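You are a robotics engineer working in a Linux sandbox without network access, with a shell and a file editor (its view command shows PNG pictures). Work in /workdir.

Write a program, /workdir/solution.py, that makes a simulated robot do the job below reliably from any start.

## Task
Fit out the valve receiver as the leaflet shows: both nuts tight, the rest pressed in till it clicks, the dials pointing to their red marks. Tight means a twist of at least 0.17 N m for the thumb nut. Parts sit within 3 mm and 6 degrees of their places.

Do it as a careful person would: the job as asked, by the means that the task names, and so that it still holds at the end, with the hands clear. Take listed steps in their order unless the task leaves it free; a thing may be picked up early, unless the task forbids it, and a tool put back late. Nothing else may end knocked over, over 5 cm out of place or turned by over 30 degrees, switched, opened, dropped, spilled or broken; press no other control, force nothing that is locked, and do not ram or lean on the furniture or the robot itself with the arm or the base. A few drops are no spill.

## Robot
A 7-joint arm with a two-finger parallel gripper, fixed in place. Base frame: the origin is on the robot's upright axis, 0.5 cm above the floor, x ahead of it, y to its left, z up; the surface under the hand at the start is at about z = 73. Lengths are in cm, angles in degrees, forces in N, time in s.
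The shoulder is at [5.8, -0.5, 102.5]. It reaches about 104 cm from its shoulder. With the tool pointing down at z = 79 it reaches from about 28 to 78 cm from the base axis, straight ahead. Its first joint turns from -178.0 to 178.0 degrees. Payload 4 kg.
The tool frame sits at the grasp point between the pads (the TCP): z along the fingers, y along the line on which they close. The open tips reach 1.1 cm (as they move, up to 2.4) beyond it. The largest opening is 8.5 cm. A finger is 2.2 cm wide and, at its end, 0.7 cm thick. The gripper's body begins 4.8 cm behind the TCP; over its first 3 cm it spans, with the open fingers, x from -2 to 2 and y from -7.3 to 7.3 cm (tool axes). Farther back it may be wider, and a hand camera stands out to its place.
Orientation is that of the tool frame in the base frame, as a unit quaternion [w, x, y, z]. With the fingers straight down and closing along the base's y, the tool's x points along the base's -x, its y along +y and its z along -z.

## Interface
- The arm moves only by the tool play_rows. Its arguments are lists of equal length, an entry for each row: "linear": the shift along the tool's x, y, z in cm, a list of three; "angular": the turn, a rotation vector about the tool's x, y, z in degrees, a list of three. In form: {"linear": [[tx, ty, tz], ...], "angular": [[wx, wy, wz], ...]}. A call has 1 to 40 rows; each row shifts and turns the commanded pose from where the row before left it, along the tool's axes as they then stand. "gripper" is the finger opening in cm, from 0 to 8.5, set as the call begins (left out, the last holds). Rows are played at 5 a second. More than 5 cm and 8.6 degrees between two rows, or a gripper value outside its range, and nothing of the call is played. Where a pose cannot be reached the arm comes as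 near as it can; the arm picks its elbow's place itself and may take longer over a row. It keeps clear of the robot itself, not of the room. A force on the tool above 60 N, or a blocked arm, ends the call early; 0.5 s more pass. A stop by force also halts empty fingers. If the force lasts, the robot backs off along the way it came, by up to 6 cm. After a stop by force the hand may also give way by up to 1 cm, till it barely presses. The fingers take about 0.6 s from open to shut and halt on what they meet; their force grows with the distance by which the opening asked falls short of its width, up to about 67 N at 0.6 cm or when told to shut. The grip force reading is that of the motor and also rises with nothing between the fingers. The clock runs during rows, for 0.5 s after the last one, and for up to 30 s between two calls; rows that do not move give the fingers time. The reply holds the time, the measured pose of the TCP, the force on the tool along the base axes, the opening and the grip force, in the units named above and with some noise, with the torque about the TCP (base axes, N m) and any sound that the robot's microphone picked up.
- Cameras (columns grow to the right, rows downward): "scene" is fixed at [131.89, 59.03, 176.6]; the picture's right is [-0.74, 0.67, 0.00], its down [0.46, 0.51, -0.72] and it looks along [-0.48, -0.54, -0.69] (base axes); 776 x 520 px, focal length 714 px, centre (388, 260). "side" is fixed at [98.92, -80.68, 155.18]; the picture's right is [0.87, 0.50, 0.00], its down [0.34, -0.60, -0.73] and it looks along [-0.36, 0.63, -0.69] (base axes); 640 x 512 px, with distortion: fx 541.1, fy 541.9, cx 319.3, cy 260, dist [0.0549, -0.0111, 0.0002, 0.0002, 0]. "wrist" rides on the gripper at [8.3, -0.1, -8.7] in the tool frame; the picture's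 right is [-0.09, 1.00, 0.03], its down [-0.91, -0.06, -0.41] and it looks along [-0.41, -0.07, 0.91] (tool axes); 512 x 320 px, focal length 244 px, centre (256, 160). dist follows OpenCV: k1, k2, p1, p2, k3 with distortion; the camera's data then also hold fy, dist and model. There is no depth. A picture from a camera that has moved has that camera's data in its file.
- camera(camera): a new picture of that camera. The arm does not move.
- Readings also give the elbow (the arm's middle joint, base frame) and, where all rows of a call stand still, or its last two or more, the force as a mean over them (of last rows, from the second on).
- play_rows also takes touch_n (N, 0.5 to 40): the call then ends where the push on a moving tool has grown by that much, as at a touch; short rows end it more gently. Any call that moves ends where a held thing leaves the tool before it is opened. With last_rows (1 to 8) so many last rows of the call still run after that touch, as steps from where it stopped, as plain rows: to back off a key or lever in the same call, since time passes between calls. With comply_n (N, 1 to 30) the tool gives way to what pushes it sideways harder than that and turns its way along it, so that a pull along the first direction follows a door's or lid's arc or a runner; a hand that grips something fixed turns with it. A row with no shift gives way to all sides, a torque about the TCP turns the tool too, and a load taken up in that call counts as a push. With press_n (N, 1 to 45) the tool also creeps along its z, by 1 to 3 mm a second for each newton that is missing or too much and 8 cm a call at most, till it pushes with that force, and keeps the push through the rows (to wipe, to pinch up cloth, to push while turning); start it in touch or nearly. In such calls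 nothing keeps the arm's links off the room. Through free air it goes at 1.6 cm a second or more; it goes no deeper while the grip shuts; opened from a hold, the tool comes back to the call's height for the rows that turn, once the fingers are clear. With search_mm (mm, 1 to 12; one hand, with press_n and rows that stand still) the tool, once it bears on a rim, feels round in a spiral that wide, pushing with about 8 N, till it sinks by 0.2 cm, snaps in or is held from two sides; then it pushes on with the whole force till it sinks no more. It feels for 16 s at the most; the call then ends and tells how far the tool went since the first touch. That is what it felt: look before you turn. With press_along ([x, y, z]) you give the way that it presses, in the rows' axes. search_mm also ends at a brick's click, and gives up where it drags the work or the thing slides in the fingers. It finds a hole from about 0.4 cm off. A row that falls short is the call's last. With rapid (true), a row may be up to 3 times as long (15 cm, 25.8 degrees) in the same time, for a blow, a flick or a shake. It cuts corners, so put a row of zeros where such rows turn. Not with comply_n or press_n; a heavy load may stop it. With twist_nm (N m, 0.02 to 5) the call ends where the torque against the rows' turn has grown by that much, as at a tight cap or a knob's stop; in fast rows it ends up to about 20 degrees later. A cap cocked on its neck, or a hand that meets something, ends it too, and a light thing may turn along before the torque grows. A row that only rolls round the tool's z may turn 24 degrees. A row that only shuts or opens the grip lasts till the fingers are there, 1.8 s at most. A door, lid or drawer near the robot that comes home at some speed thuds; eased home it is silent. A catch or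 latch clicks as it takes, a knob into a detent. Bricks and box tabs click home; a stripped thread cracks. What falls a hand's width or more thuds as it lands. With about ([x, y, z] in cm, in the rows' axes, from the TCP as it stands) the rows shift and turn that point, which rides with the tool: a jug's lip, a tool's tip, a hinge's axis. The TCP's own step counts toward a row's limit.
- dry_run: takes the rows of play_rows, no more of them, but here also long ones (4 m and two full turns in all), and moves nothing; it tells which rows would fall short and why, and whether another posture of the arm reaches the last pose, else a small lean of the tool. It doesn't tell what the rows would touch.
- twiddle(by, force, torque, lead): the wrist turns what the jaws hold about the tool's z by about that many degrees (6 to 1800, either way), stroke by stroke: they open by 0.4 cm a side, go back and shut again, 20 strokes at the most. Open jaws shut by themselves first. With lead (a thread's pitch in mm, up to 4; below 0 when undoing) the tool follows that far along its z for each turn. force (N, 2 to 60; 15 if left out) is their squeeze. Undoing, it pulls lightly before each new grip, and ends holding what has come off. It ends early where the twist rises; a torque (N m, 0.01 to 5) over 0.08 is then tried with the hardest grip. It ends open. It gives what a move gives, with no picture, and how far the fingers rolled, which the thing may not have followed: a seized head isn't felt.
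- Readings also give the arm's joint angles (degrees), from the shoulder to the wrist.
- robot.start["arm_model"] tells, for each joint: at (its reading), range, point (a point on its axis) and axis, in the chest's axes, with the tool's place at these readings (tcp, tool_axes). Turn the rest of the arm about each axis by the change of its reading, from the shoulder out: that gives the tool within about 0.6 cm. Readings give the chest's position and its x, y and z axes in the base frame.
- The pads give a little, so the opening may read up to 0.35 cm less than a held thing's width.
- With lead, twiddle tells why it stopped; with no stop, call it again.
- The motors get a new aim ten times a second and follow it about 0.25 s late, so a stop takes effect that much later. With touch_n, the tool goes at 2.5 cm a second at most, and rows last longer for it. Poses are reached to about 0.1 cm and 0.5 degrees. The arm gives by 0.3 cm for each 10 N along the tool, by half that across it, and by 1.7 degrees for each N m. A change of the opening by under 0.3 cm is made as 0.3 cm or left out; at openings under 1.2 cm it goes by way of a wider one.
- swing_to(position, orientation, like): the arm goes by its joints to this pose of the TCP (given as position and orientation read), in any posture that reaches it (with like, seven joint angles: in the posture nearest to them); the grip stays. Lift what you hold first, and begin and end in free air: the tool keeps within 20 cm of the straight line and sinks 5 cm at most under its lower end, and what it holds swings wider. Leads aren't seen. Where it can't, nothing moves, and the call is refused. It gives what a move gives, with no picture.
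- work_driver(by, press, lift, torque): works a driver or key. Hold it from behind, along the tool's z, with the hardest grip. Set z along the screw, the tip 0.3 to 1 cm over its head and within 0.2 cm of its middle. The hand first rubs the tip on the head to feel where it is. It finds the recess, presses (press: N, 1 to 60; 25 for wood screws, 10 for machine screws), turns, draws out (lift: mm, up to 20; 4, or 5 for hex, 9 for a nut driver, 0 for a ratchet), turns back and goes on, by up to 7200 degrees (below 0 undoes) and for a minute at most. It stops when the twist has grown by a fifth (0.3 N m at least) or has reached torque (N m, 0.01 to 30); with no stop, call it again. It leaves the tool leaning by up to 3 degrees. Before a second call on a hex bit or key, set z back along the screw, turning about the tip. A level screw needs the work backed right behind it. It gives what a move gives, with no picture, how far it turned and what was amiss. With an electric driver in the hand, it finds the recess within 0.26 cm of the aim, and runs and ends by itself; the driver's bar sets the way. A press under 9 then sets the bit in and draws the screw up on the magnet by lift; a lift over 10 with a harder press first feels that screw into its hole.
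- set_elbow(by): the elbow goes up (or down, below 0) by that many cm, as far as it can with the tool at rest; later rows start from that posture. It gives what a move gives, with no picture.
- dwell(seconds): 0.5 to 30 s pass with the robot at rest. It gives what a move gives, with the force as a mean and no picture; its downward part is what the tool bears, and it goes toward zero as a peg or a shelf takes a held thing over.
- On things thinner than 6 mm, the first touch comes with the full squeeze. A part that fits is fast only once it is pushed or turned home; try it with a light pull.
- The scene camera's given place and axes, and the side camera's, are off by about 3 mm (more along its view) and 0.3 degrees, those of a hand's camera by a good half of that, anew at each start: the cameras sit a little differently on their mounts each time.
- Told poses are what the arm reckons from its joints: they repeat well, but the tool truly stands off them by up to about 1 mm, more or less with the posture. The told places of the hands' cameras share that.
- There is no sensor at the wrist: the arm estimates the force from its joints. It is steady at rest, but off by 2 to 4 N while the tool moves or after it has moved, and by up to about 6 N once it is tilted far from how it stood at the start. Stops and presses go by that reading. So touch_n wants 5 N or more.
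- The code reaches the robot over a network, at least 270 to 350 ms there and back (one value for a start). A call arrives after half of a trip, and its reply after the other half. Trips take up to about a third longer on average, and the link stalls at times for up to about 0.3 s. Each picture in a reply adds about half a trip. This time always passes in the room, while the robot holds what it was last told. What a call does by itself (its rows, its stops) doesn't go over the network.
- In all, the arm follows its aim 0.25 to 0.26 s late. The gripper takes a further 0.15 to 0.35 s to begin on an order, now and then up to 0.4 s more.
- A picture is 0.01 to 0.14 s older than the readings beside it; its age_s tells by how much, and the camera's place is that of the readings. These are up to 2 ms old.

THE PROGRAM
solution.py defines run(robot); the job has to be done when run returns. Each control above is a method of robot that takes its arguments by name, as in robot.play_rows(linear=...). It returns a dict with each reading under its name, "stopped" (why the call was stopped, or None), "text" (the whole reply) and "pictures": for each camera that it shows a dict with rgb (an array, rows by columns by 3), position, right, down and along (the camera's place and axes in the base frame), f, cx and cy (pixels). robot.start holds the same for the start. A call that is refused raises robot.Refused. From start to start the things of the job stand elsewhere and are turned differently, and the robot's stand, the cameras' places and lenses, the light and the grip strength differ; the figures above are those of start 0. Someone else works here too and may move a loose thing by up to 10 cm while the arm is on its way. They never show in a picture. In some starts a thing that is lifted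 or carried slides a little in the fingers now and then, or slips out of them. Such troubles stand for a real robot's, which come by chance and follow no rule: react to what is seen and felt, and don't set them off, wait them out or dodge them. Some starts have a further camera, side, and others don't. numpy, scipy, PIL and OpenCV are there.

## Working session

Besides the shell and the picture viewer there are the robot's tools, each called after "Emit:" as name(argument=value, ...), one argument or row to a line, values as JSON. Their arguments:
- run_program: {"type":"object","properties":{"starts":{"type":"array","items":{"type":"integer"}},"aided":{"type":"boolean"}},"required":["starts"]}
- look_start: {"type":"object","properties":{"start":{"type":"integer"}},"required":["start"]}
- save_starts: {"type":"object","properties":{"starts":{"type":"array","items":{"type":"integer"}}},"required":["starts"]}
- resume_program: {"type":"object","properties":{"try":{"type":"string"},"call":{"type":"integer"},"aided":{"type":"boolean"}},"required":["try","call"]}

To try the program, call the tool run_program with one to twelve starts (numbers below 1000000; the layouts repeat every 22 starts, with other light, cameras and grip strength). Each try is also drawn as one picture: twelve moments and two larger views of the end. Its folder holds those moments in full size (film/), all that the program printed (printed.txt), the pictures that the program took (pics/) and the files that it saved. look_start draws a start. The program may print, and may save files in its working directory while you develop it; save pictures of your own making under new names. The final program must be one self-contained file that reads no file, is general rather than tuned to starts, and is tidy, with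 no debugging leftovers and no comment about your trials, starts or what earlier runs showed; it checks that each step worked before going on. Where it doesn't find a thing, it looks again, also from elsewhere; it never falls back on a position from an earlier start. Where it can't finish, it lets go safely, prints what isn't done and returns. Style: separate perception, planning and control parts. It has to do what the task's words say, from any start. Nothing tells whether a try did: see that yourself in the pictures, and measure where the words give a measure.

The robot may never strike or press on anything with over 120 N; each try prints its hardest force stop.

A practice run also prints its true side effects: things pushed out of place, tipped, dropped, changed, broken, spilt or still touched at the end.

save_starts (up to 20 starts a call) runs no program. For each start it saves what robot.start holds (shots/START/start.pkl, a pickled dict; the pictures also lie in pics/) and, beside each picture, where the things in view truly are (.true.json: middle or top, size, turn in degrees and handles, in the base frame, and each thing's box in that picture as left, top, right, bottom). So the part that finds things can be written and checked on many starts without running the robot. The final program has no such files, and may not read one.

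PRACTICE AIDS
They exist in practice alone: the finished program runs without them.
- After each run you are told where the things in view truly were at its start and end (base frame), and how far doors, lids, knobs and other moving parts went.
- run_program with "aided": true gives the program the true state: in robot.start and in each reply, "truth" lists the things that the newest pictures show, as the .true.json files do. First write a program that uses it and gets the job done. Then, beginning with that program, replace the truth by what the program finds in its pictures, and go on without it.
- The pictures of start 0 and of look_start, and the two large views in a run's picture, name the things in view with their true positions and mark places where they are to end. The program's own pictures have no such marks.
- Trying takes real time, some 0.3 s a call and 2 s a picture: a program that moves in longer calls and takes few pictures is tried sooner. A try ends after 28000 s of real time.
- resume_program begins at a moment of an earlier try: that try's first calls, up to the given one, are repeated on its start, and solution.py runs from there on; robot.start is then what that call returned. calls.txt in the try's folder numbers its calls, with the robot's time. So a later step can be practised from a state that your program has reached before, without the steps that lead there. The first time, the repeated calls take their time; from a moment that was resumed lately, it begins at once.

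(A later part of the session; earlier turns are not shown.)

```bash
cd /workdir; ls runs 2>/dev/null | tail -30; ls tmp | tail -50
```

```text
028_start88
028_start89
028_start90
028_start91
028_start92
028_start95
028_start97
029_start110
029_start111
029_start112
029_start113
029_start114
029_start115
029_start116
029_start118
029_start120
029_start121
029_start125
029_start126
030_start110014
030_start132017
030_start154018
030_start176019
030_start198020
030_start220021
030_start22007
030_start242000
030_start264016
030_start44009
030_start88013
grow_24.pkl
holdset_18.pkl
holdset_24.pkl
horn.pkl
horn.py
horn2.py
leaf.png
mat.pkl
n.py
o1
o1.txt
o2
o2.txt
par.pkl
parts.pkl
parts.png
pins.py
ps.log
q.py
resume_x.py
s18.txt
s21.txt
sc0.png
sc1.png
sc2.png
sc3.png
solution_029.py
solution_030.py
src_run010
src_run018
src_run021
src_run024
src_run028
src_run029
src_run030
survey.out
t.py
t1.py
t10.py
t13.py
t2.py
t3.py
t4.py
t5.py
t6.py
t7.py
t8.py
t9.py
tn.py
x.py
```

```bash
cd /workdir && cat src/60_control.py src/70_job.py
```

```text
# ======================================================================================
# Control: moving the hand
# ======================================================================================


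class Trouble(Exception):
    """A step that did not work."""


class Slip(Trouble):
    """A part has left the fingers."""


class Impasse(Trouble):
    """A step that is unlikely to work when it is simply tried again."""


def rows_between(start, goal, step, angle):
    """The shifts and turns, in the tool's axes, of rows that lead evenly from one pose to another."""
    spin = turn_vector(start.R.T @ goal.R)
    count = int(max(norm(goal.t - start.t) / step, norm(spin) / angle)) + 1
    return [((goal.t - start.t) / count @ start.R @ R, spin / count)
            for R in turn(np.outer(np.arange(count) / count, spin))]


STILL = (0 * Z, 0 * Z)
SLACK = 5        # N; a grip force below this holds nothing
TIGHT = 0.2      # N m; what is asked of a nut, and a margin for the reading
THREAD = 2600    # more than the turn that runs a nut down its stud


class Hand:
    """The robot's controls, and what it last reported."""

    def __init__(self, robot):
        self.robot, self.arm = robot, Arm(robot.start)
        self.part = self.hold = None
        self.clicked = False
        self.read(robot.start)
        told = self.tool.inverse @ View(self.picture("wrist")).camera
        self.mount = Mount(told, told)

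    def read(self, reply):
        self.tool = Pose(Rotation.from_quat(np.roll(reply["orientation"], -1)).as_matrix(), reply["position"])
        self.joints = np.array(reply["joint angles"])
        self.opening, self.squeeze = reply["grip_width"], reply["grasp_force"]
        self.force = np.array(reply.get("mean force", reply["contact_force"]))
        self.torque = np.array(reply["torque"])
        self.listen(reply)

    def note(self, reply):
        """Takes in the reply to a move and checks the hold; returns why the move was stopped, or an empty text."""
        self.read(reply)
        if self.hold:
            part = self.part
            part.pose = self.tool @ self.hold.pose
            if self.opening < 0.5:
                part.last_seen, part.pose = (part.last_seen + 3 * part.middle) / 4, None
                part.home, self.part, self.hold = self.clicked, None, None
                raise Slip("it slipped out of the fingers")
            if self.squeeze < SLACK:
                self.grip(0)
            part.last_seen = part.middle
        return reply.get("stopped") or ""

    def listen(self, reply):
        self.clicked |= any(sound in str(reply.get("heard")) for sound in ("snap", "click"))

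    def picture(self, camera):
        reply = self.robot.camera(camera=camera)
        self.listen(reply)
        return reply["pictures"][camera]

    def look(self):
        return View(self.picture("wrist"), self.mount, self.opening)

    def play(self, rows, **options):
        """Plays rows; returns why they were stopped, or an empty text."""
        options = {name: np.asarray(value).tolist() for name, value in options.items()}
        for begin in range(0, len(rows), 40):
            linear, angular = np.swapaxes(rows[begin:begin + 40], 0, 1).tolist()
            try:
                reply = self.robot.play_rows(linear=linear, angular=angular, **options)
            except self.robot.Refused as refusal:
                raise Trouble(f"a move was refused: {refusal}") from None
            if stopped := self.note(reply):
                return stopped
        return ""

    def move(self, goal, step=3.0, angle=8.0, **options):
        """Moves straight to a pose. A stop for a thing that has left the fingers is no reason to stay."""
        for _ in range(3):
            stopped = self.play(rows_between(self.tool, goal, step, angle), **options)
            if "left the tool" not in stopped:
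                break
        return stopped

    def feel_to(self, goal, step, force):
        """Moves to a pose unless something is in the way; returns whether it got there."""
        return not self.move(goal, step, touch_n=force) or norm(goal.t - self.tool.t) < step

    def grip(self, opening):
        self.play([STILL] * 2, gripper=np.clip(opening, 0, 8.5))

    def clasp(self, width):
        """Closes the fingers on something of about this width, but no harder than is needed to carry it."""
        for opening in np.arange(width - 0.3, 0.1, -0.31):
            self.grip(opening)
            if self.squeeze > 3 * SLACK:
                break

    def release(self, stance=None):
        """Opens the fingers as far as the stance allows and draws them off the part."""
        self.part = self.hold = None
        self.grip(stance.opening if stance else self.opening + 1)
        if stance and stance.back:
            self.move(backed(self.tool, stance.back), 1.0)
        self.move(self.tool.shifted(way_out(self.tool) * HOVER), 1.0)

    def reach_in(self, tool, back):
        """Brings the open fingers from above round a part; returns whether they got there."""
        return all(self.feel_to(backed(tool, distance), 0.4, 7) for distance in sorted({back, 0}, reverse=True))

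    def orbit(self, centre, angle, step, **options):
        """Turns about the z axis of a pose in the tool frame."""
        count = int(abs(angle) / step - 0.01) + 1
        return self.play([(0 * Z, centre.axis * angle / count)] * count, about=centre.t, **options)

    def moment(self, point):
        """The torque on the tool, in the base's axes, about a point in the tool frame."""
        return self.torque - np.cross(self.tool.R @ point, self.force) / 100

    def wind(self, start, stance, span, step, limit):
        """Gives a nut one clockwise stroke and goes back to the start; returns the angle and the twist that the nut bore."""
        centre = stance.hold.pose
        self.grip(0)
        if abs(self.opening - stance.hold.width) > 0.5:
            raise Trouble("it is not between the fingers")
        if self.orbit(centre, -span, step, twist_nm=limit):
            self.orbit(centre, -4, 2)
        loaded = self.moment(centre.t)
        self.grip(stance.opening)
        borne = (loaded - self.moment(centre.t)) @ (self.tool @ centre).axis
        turned = wrap(heading(((self.tool @ centre).inverse @ start @ centre).R[:, 0]) - 90) + 90
        log('NUT turned %.0f borne %.2f' % (turned, borne), (start @ centre).inverse((self.tool @ centre).t))  #dbg
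        self.orbit(centre, turned, 20, rapid=True)
        if norm(self.tool.t - start.t) > 0.04:
            self.move(start)
        return turned, borne

    def screw_down(self, start, stance, span):
        """Turns a nut stroke by stroke; returns whether it came to a halt and bore the full twist again and again."""
        limit, total, borne, proofs = 0.25, 0, 0, []
        for _ in range(80):
            turned, borne = self.wind(start, stance, span, 4 if proofs or borne > TIGHT else 8, limit)
            total += turned
            if borne > TIGHT and (turned < min(span, 30) or total > THREAD):
                proofs.append(min(borne, 0.5))
            elif turned >= min(span - 2, 30):
                proofs.clear()
            if borne <= TIGHT and turned < span - 2:
                limit = min(limit + 0.05, 0.5)
            if sum(proofs) > 0.8 or total > THREAD + 700:
                break
        return sum(proofs) > 0.8

    def swing(self, joints, halvings=3):
        """Goes to a posture by the joints; in shorter legs where the robot finds no way, and at last by rows."""
        goal = self.arm.chain(joints[None])[2][0]
        try:
            stopped = self.note(self.robot.swing_to(
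                position=goal.t.tolist(), like=joints.tolist(),
                orientation=np.roll(Rotation.from_matrix(goal.R).as_quat(), 1).tolist()))
        except self.robot.Refused:
            if halvings:
                self.swing((self.joints + joints) / 2, halvings - 1)
                return self.swing(joints, halvings - 1)
            log('!swing by rows')  #dbg
            stopped = self.move(goal)
        if "left the tool" in stopped and halvings:
            self.swing(joints, halvings - 1)
        elif stopped:
            raise Trouble(f"the arm was stopped on its way: {stopped}")

    def travel(self, room, goal, wrist_way):
        """Goes up as far as needed, swings over the goal and comes down to it, feeling its way."""
        load = self.hold.pose(self.part.shape.skin(0.8)[0]) if self.hold else np.empty((0, 3))
        for _ in range(4):
            route = room.route(self.tool, self.joints, goal, wrist_way, self.opening, load)
            if route and norm(route[0].t - self.tool.t) < 0.5:
                break
            self.move(route[0] if route else self.arm.raised(self.tool, 5))
        else:
            raise Trouble("no clear way for the arm")
        for joints in room.swing_legs(self.joints, route[1]):
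            self.swing(joints)
        if norm(goal.t - self.tool.t) > 0.5 and not self.feel_to(goal, 1.0, 12):
            self.move(self.arm.raised(self.tool, HOVER))
            raise Trouble("the hand was stopped on its way down")


class Press:
    """A push along the z axis of a pose.

    The arm gives under the load, so it is led the other way by as much. It turns with a part that binds in its seat.
    Offsets are pairs of a shift and a turn.
    """

    def __init__(self, hand, place):
        self.hand, self.place, self.start = hand, place, hand.tool
        self.foot, self.axis = hand.tool.inverse(place.t), place.axis @ hand.tool.R
        self.idle_force, self.idle_moment = hand.force, hand.moment(self.foot)
        self.sideways = np.eye(3) - np.outer(place.axis, place.axis)
        self.give = np.array([0.008 * unit((place.t - hand.arm.shoulder) @ self.sideways), 0 * Z])    # per N
        self.force, (self.lead, self.eased) = 0, np.zeros((2, 2, 3))

    def offset(self):
        tool = self.hand.tool
        return np.array([(tool(self.foot) - self.place.t) @ self.sideways, turn_vector(tool.R @ self.start.R.T)])

    def bear(self, force, rows=(STILL,) * 3):
        """Pushes with a force; past what the robot can keep up by itself, by aiming deeper. A stop takes the push off."""
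        lead = self.eased - self.give * force
        step, options = (lead - self.lead) / 3 @ self.hand.tool.R, dict(press_n=force, press_along=-self.axis)
        if force > 45:
            step[0], options = step[0] - self.axis * 0.085 * (force - self.force) / 3, {}
        stopped = self.hand.play([step] * 3 + list(rows), about=self.foot, **options)
        self.force, self.lead = (0, self.offset()) if stopped else (force, lead)

    def measure_give(self):
        shift = 0.035 * (self.hand.force - self.idle_force)
        given = (self.offset() - [shift, 0 * Z] - self.lead) @ self.sideways
        self.give = np.clip(given / self.force, [[-0.025], [-0.12]], [[0.025], [0.12]])

    def ease(self):
        """Lets the next push turn the way that the part is being twisted or tilted; returns whether it is twisted."""
        moment = self.hand.moment(self.foot) - self.idle_moment
        twist, tilt = moment @ self.place.axis, moment @ self.sideways
        binds = abs(twist) > 0.28
        self.eased[1] += binds * np.clip(5 * twist, -2.5, 2.5) * self.place.axis
        self.eased[1] += np.clip(5 * (norm(tilt) - 0.3), 0, 1.5) * unit(tilt)
        log('moment', moment, 'eased', self.eased[1])  #dbg
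        return binds

    def wiggle(self, angle):
        """Presses lightly and turns to and fro, so that pins on the rims of their holes slide in."""
        rows = [(0 * Z, self.axis * angle / 3 * way) for way in np.repeat([1, -1, -1, 1, 0] if angle else [0], 3)]
        for _ in range(3):
            self.bear(14, rows)
            if self.hand.clicked or not self.ease():
                break
        self.place = Pose(self.place.R, self.hand.tool(self.foot))

    def drive(self, forces):
        """Presses with one force after the other until there is a click, and eases off again."""
        hand = self.hand
        for force in (force for force in forces if force >= self.force):
            if hand.clicked or self.place.inverse(hand.tool(self.foot))[2] < -2:
                break
            for stage in [*range(self.force + 15, force - 14, 15), force]:
                self.bear(stage)
            if self.force and not hand.clicked:
                self.measure_give()
                self.ease()
            log('pressed', force, self.place.inverse(hand.tool(self.foot)), self.offset()[1], hand.force - self.idle_force, 'lead', self.lead.ravel())  #dbg
        if self.force:
            self.bear(3)
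        log('CLICK' if hand.clicked else 'NO CLICK', self.place.inverse(hand.tool(self.foot)), self.offset()[1])  #dbg


# ======================================================================================
# Control: the job
# ======================================================================================

SNAP_FORCES = (12, 20, 30, 40, 45, 45, 55)
SILENT_FORCES = {NUT: (), TRANSFORMER: (10,)}    # for the parts that do not click
MOST_EFFORT = 21     # attempts at one part; an impasse counts as three


@contextmanager
def noting_setbacks(part):
    """Lets the work go on after a step with a part has failed, or a fit or a plan has had no solution."""
    try:
        yield
    except (Trouble, ValueError) as trouble:
        log('TROUBLE', trouble)  #dbg
        print(f"Setback with the {part.kind.name}: {trouble}.")
        part.trouble = trouble
        part.effort += 2 * isinstance(trouble, Impasse)


class Fitter:
    """Fits the parts in the leaflet's order."""

    def __init__(self, robot):
        self.hand, self.bench = Hand(robot), Bench()
        self.scout = Scout(self.hand, self.bench)

    def planner(self, part, without=()):
        return Planner(self.hand.arm, self.bench.without(without), part, self.hand.hold)

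    def hover(self, stance):
        """Brings the hand, opened if it is empty, over a stance."""
        hand = self.hand
        if hand.hold:
            above = stance.tool.shifted(Z * HOVER)
        else:
            above = backed(stance.tool, stance.back).shifted(way_out(stance.tool) * HOVER)
            hand.grip(stance.opening)
        hand.travel(self.scout.room(), above, stance.wrist_way)

    def grasp(self, part, stance):
        """Closes the fingers on a part; gently where they get little of a light one, which a hard grip would shoot out."""
        hand, planned = self.hand, stance.hold
        part.tried.append(stance.tool)
        self.hover(stance)
        part.pose, view = stance.part, hand.look()
        there = self.bench.confirm(part, view)
        log('hover shift', part.pose.t - stance.part.t)  #dbg
        report(self, 'hover', [view], part)  #dbg
        if not there:
            raise Trouble("it has moved")
        arrived = hand.reach_in(part.pose @ planned.pose.inverse, stance.back)
        in_hand = hand.tool.inverse @ part.pose
< truncated lines 327-335 >
... 0.1, np.inf, in_hand)
        if (firm := squeezed(part, hold)) and abs(hold.width - planned.width) < 0.5:
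            hold.cost, hold.expected, hold.doubt = planned.cost, firm, 0.8
        hand.part, hand.hold, hand.clicked = part, hold, False

    def take(self, part, stance):
        hand = self.hand
        log('plan', 'direct' if stance.direct else 'relay', '%.1f' % stance.cost, 'lean', angle_between(stance.tool.axis, -Z).round(), stance.hold.contact, stance.opening, part.kind.name, 'back', stance.back)  #dbg
        self.grasp(part, stance)
        for tool in self.scout.room().lifting(hand.tool, hand.opening, part):
            if not hand.feel_to(tool, 0.5, 25):
                hand.release(stance)
                raise Trouble("it does not come away")
        view = hand.look()
        refit_hold(part, hand.hold, view)
        report(self, 'lifted', [view], part)  #dbg

    def lay_down(self, part, stance):
        """Leaves the held part on the ground or in a holder; it stays in the hand if it misses the holder."""
        hand = self.hand
        if not self.bench.holder_at(part.kind, stance.part):
            self.hover(stance)
            hand.feel_to(stance.tool.shifted(Z * 0.05), 0.4, 7)
            hand.release(stance)
        elif (holder := self.line_up(part, stance)) and self.insert(part, holder):
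            hand.release(stance)

    def put_away(self, taken):
        """Empties the hand: at a place that suits the next grip, else at any free one, else where the part came from."""
        hand, part = self.hand, self.hand.part
        for anyhow in (False, False, False, True, True):
            if hand.hold and (stance := self.planner(part).laying_down(anyhow) or anyhow and taken):
                log('laying %.1f' % stance.cost, 'anyhow' * anyhow, 'back' * (stance is taken), stance.part.t, stance.part.R[2])  #dbg
                with noting_setbacks(part):
                    self.lay_down(part, stance)
                if hand.hold:
                    part.tried.append(stance.tool)
        if hand.hold:
            hand.feel_to(hand.tool.shifted(Z * (self.bench.table - hand.tool.t[2])), 0.4, 7)
            hand.release()

    def line_up(self, part, stance):
        """Brings the held part just over a seat or holder; returns the pose of that, or None if the plan no longer holds."""
        hand, bench, hold, place = self.hand, self.bench, self.hand.hold, stance.part.t
        on_base = bench.base(place).inverse @ stance.part
        self.hover(stance)
        for height in (0.8, 0.25):
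            view = hand.look()
            _, slid = refit_hold(part, hold, view)
            steady = self.scout.follow([view], place) and not slid and np.isfinite(hold.cost)
            report(self, 'seat', [view], part)  #dbg
            if not steady:
                return None
            seat = bench.base(place) @ on_base
            hand.move(seat.shifted(seat.axis * (part.depth + height)) @ hold.pose.inverse, 0.5, 4, gripper=0)
        return seat

    def see_miss(self, part, on_base, mouth):
        """Where the camera sees the held part's foot, pressed on a seat, from the seat's mouth; None if the part has tipped."""
        hand, bench = self.hand, self.bench
        view, hold = hand.look(), replace(hand.hold, expected=hand.hold.pose)
        mark, _ = refit_hold(part, hold, view)
        (bench.refit_cabinet if bench.over_cabinet(mouth.t) else bench.refit_board)([view], mouth.t)
        report(self, 'stuck', [view], part)  #dbg
        if mark > FOUND and angle_between(hold.pose.axis, hand.hold.pose.axis) > 6:
            hand.hold = replace(hold, expected=hold.pose)
            return None
        seat, foot = bench.base(mouth.t) @ on_base, Z * part.shape.bounds[0]
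        return (part.pose(foot) - seat(foot + Z * part.depth)) @ mouth.R

    def insert(self, part, seat, forces=()):
        """Lowers the held part into a seat, trying spot after spot, and presses it; returns whether it found the holes."""
        def tool_at(spot, height):
            return (seat @ Pose(turn(Z * spot[2]))).shifted(mouth([*spot[:2], height]) - seat.t) @ hand.hold.pose.inverse

        hand, spot, landings = self.hand, np.zeros(3), [-0.2]
        on_base = self.bench.base(seat.t).inverse @ seat
        sight = (seat.t - hand.tool(hand.mount.true.t)) @ seat.R
        groping = Groping(part.kind, unit(sight), min(1 + 0.5 * part.misses, 2.5))
        mouth, hand.clicked = seat @ Pose(turn(Z * heading(sight)), Z * part.depth), False
        top, hand.hold.doubt = tool_at(spot, 0.2), Hold.doubt
        for poke in range(12):
            way_down = rows_between(top, tool_at(spot, -part.depth - 0.3), 0.12, 1)
            hand.play(rows_between(hand.tool, top, 0.3, 3) + [STILL] + way_down, touch_n=11)
            press, landing = Press(hand, Pose(seat.R, part.pose.t)), mouth.inverse(part.pose.t)[2]
            surface = max(landings[-1], landing)
            at = mouth.inverse(part.pose.t)  #dbg
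            if not hand.clicked and landing > surface - ENTERED:
                press.wiggle(part.kind.play)
            reached = mouth.inverse(part.pose.t)
            log('poke', spot, at, reached, 'elev %.0f' % (angle_between(sight, Z) - 90))  #dbg
            if hand.clicked or reached[2] <= surface - ENTERED:
                if self.bench.parts.index(part) in FORCE_PUSH: forces = ()  #dbg
                press.drive(forces)
                return True
            seen = self.see_miss(part, on_base, mouth)
            log('seen', seen)  #dbg
            if seen is None:
                break
            if not poke:
                groping.hint(spot, Z * landing, 1)
            groping.hint(reached, seen, 0.5)
            groping.missed(spot, np.r_[reached[:2], spot[2]], reached[2])
            landings.append(landing)
            spot = groping.next_spot(landing)
            top = tool_at(spot, surface + 0.35)
            hand.move(hand.tool.shifted(seat.axis * 1.6), 0.55)
        else:
            part.misses += 1
            if part.misses % 2 == 0:    # the part is to be laid down and measured anew
                hand.hold.cost = np.inf
        hand.move(hand.tool.shifted(seat.axis * HOVER))
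        return False

    def may_let_go(self, part):
        """Whether the held part is in its seat after a press.

        A part that has not clicked is left to be pressed from above; the first time only if it is well in.
        """
        hand, bench, hold = self.hand, self.bench, self.hand.hold
        if bench.parts.index(part) in FORCE_PUSH: return True  #dbg
        part.presses += 1
        log('eased', bench.misfit(part).t, turn_vector(bench.misfit(part).R))  #dbg
        if hand.clicked:
            return True
        slide = max(-bench.misfit(part).t[2], 0)
        hold.expected = hold.pose @ Pose(t=Z * slide)
        view = hand.look()
        refit_hold(part, hold, view)
        bench.refit_cabinet([view], part.pose.t)
        log('noclick misfit', bench.misfit(part).t, turn_vector(bench.misfit(part).R))  #dbg
        report(self, 'noclick', [view], part)  #dbg
        if slide > 1 or part.kind is HORN or not bench.is_in_seat(part):
            return False
        return bench.misfit(part).t[2] < 0.55 * part.depth or part.kind in SILENT_FORCES or part.presses > 1

    def seat(self, part, stance):
        """One try at getting the held part into its seat."""
        hand = self.hand
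        if not (seat := self.line_up(part, stance)):
            return
        part.tried.append(stance.tool)
        if not self.insert(part, seat, SILENT_FORCES.get(part.kind, SNAP_FORCES)):
            return self.scout.check_cabinet(seat.t)
        if not self.may_let_go(part):
            hand.move(hand.tool.shifted(seat.axis * HOVER), 0.5)
            raise Trouble("it did not go home")
        hand.release(stance)
        part.settle(hand.clicked)
        part.tried.clear()
        view = hand.look()
        self.bench.refit_cabinet([view], seat.t)
        report(self, 'done', [view], part)  #dbg

    def fetch(self, part):
        """Takes a loose part and seats it or, if it cannot be held well for that, lays it down elsewhere."""
        blind = self.bench.hides_turn(part)
        taken = self.planner(part).taking(aside=blind)
        if not taken:
            if part.effort > 2:
                self.make_room(part)
            raise Impasse("there is no way to take it")
        if blind:
            taken.hold.cost = np.inf
        try:
            self.take(part, taken)
            for _ in range(3):
                if not (stance := self.hand.hold and self.planner(part).seating(taken)):
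                    break
                log('seating %.1f' % stance.cost, 'lean', angle_between(stance.tool.axis, -Z).round())  #dbg
                self.seat(part, stance)
        finally:
            self.put_away(taken)

    def make_room(self, part):
        """Frees a part that cannot be taken: lays aside a neighbour that is in the way, or pushes the part along."""
        neighbours = self.bench.neighbours(part, 8)
        for other in neighbours if self.planner(part, neighbours).taking() else ():
            self.scout.inspect(other)
            if taken := self.planner(other).taking(aside=True):
                try:
                    return self.take(other, taken)
                finally:
                    self.put_away(taken)
        if raking := part.pose and self.planner(part).raking():
            self.rake(*raking)
            part.pose = part.pose.shifted(raking[2])

    def rake(self, tool, wrist_way, shift):
        hand = self.hand
        log('!rake', shift)  #dbg
        hand.grip(0)
        hand.travel(self.scout.room(), tool.shifted(Z * HOVER), wrist_way)
        if hand.feel_to(tool, 0.4, 7):
            hand.feel_to(tool.shifted(shift), 0.3, 10)
        hand.move(hand.arm.raised(hand.tool, HOVER), 1.0)

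    def tighten(self, nut):
        """Runs a nut down its stud, stroke by stroke, until it is tight."""
        hand, bench = self.hand, self.bench
        stance, span = self.planner(nut).stroke()
        log('stroke %.1f' % stance.cost, span, 'lean', angle_between(stance.tool.axis, -Z).round(), stance.hold.contact)  #dbg
        if not stance:
            raise Impasse("there is no way to turn it")
        stance.opening = min(stance.opening, stance.hold.width + 0.9)
        on_cabinet = (bench.cabinet.inverse @ stance.tool).shifted(Z * np.clip(bench.misfit(nut).t[2] - 0.1, 0.05, 0.25))
        nut.tried.append(stance.tool)
        self.hover(stance)
        if not self.scout.follow([hand.look()], stance.part.t):
            raise Trouble("the cabinet has moved")
        try:
            if not hand.reach_in(bench.cabinet @ on_cabinet, stance.back):
                raise Trouble("the fingers did not get round it")
            nut.done = hand.screw_down(bench.cabinet @ on_cabinet, stance, span)
        finally:
            hand.release(stance)
        report(self, 'done',  #dbg
        self.scout.check_cabinet(stance.part.t)
        , nut)  #dbg

    def set_dial(self, dial):
        """Checks that a dial points to its mark, and turns it there if it does not."""
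        hand, bench = self.hand, self.bench
        dial.pose = bench.seat(dial)
        views = self.scout.close_views(dial)
        _, dial.pose = bench.sharpen(dial, dial.pose, views, bench.screens(dial, dial.middle))
        error = heading(bench.misfit(dial).R[:, 0])
        log('!dial error %.1f' % error)  #dbg
        report(self, 'dial', views, dial)  #dbg
        dial.done = abs(error) < 3
        if not dial.done and (stance := self.planner(dial).goal.best()):
            self.grasp(dial, stance)
            hand.orbit(hand.tool.inverse @ bench.seat(dial), -error, 2, twist_nm=0.5)
            hand.release(stance)

    def push_home(self, part):
        """Presses with the shut fingers on a part that is in its seat but not home."""
        hand = self.hand
        if not (stance := self.planner(part).pushing()):
            raise Impasse("there is no way to press it")
        part.tried.append(stance.tool)
        self.hover(stance)
        hand.clicked = False
        hand.feel_to(stance.tool.shifted(-0.3 * Z), 0.2, 8)
        Press(hand, Pose(self.bench.cabinet.R, hand.tool(stance.hold.contact))).drive(SILENT_FORCES.get(part.kind, SNAP_FORCES))
        log('!pushed', hand.tool.t - stance.tool.t, 'lean', angle_between(stance.tool.axis, -Z).round())  #dbg
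        part.settle(hand.clicked or hand.tool.t[2] < stance.tool.t[2] + 0.15)
        if part.home and not hand.clicked and part.kind not in SILENT_FORCES:
            print(f"The {part.kind.name} is fully down, but no click was heard.")
        hand.move(hand.tool.shifted(Z * HOVER), 1.0)

    def advance(self, part):
        """Looks how a part stands, and does the next thing that it needs."""
        if part.kind is DIAL and part.home:
            return self.set_dial(part)
        self.scout.inspect(part)
        part.seated = self.bench.is_in_seat(part) and (part.home or part.kind is not HORN)
        if not part.seated:
            return self.fetch(part)
        log('!in seat', self.bench.misfit(part).t)  #dbg
        if part.kind is NUT:
            return self.tighten(part)
        if part.home or (part.kind is TRANSFORMER and self.bench.misfit(part).t[2] < 0.5):
            part.done = True
        else:
            self.push_home(part)

    def attempt(self, part):
        part.effort += 1
        mark(self, part, part.effort)  #dbg
        with noting_setbacks(part):
            self.advance(part)

    def work(self):
        """Does the steps in order. Within a step, a part that gives trouble waits for the others, unless it was dropped."""
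        self.scout.survey()
        for n, part in enumerate(self.bench.parts): part.done = bool(ONLY) and n not in ONLY  #dbg
        parts = iter(self.bench.parts)
        for step in [[next(parts) for _ in step] for step in STEPS]:
            while pending := [part for part in step if not part.done and part.effort < MOST_EFFORT]:
                self.attempt(min(pending, key=lambda part: -1 if isinstance(part.trouble, Slip) else part.effort // 3))

    def withdraw(self):
        """Leaves the hand empty and well above the bench."""
        hand = self.hand
        with suppress(Trouble):
            if hand.hold:
                hand.release()
            hand.move(hand.arm.raised(hand.tool, max(self.bench.table + 32 - hand.tool.t[2], 0)))


def run(robot):
    robot = Spy(robot)  #dbg
    fitter = Fitter(robot)
    try:
        fitter.work()
    except Trouble as trouble:
        print(f"Nothing is fitted: {trouble}.")
    except Capped:  #dbg
        return print('CAPPED', sum(part.done for part in fitter.bench.parts))  #dbg
    finally:
        fitter.withdraw()
        for part in fitter.bench.parts:
            if not part.done:
                print(f"The {part.kind.name} is not done: {part.trouble}.")
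```

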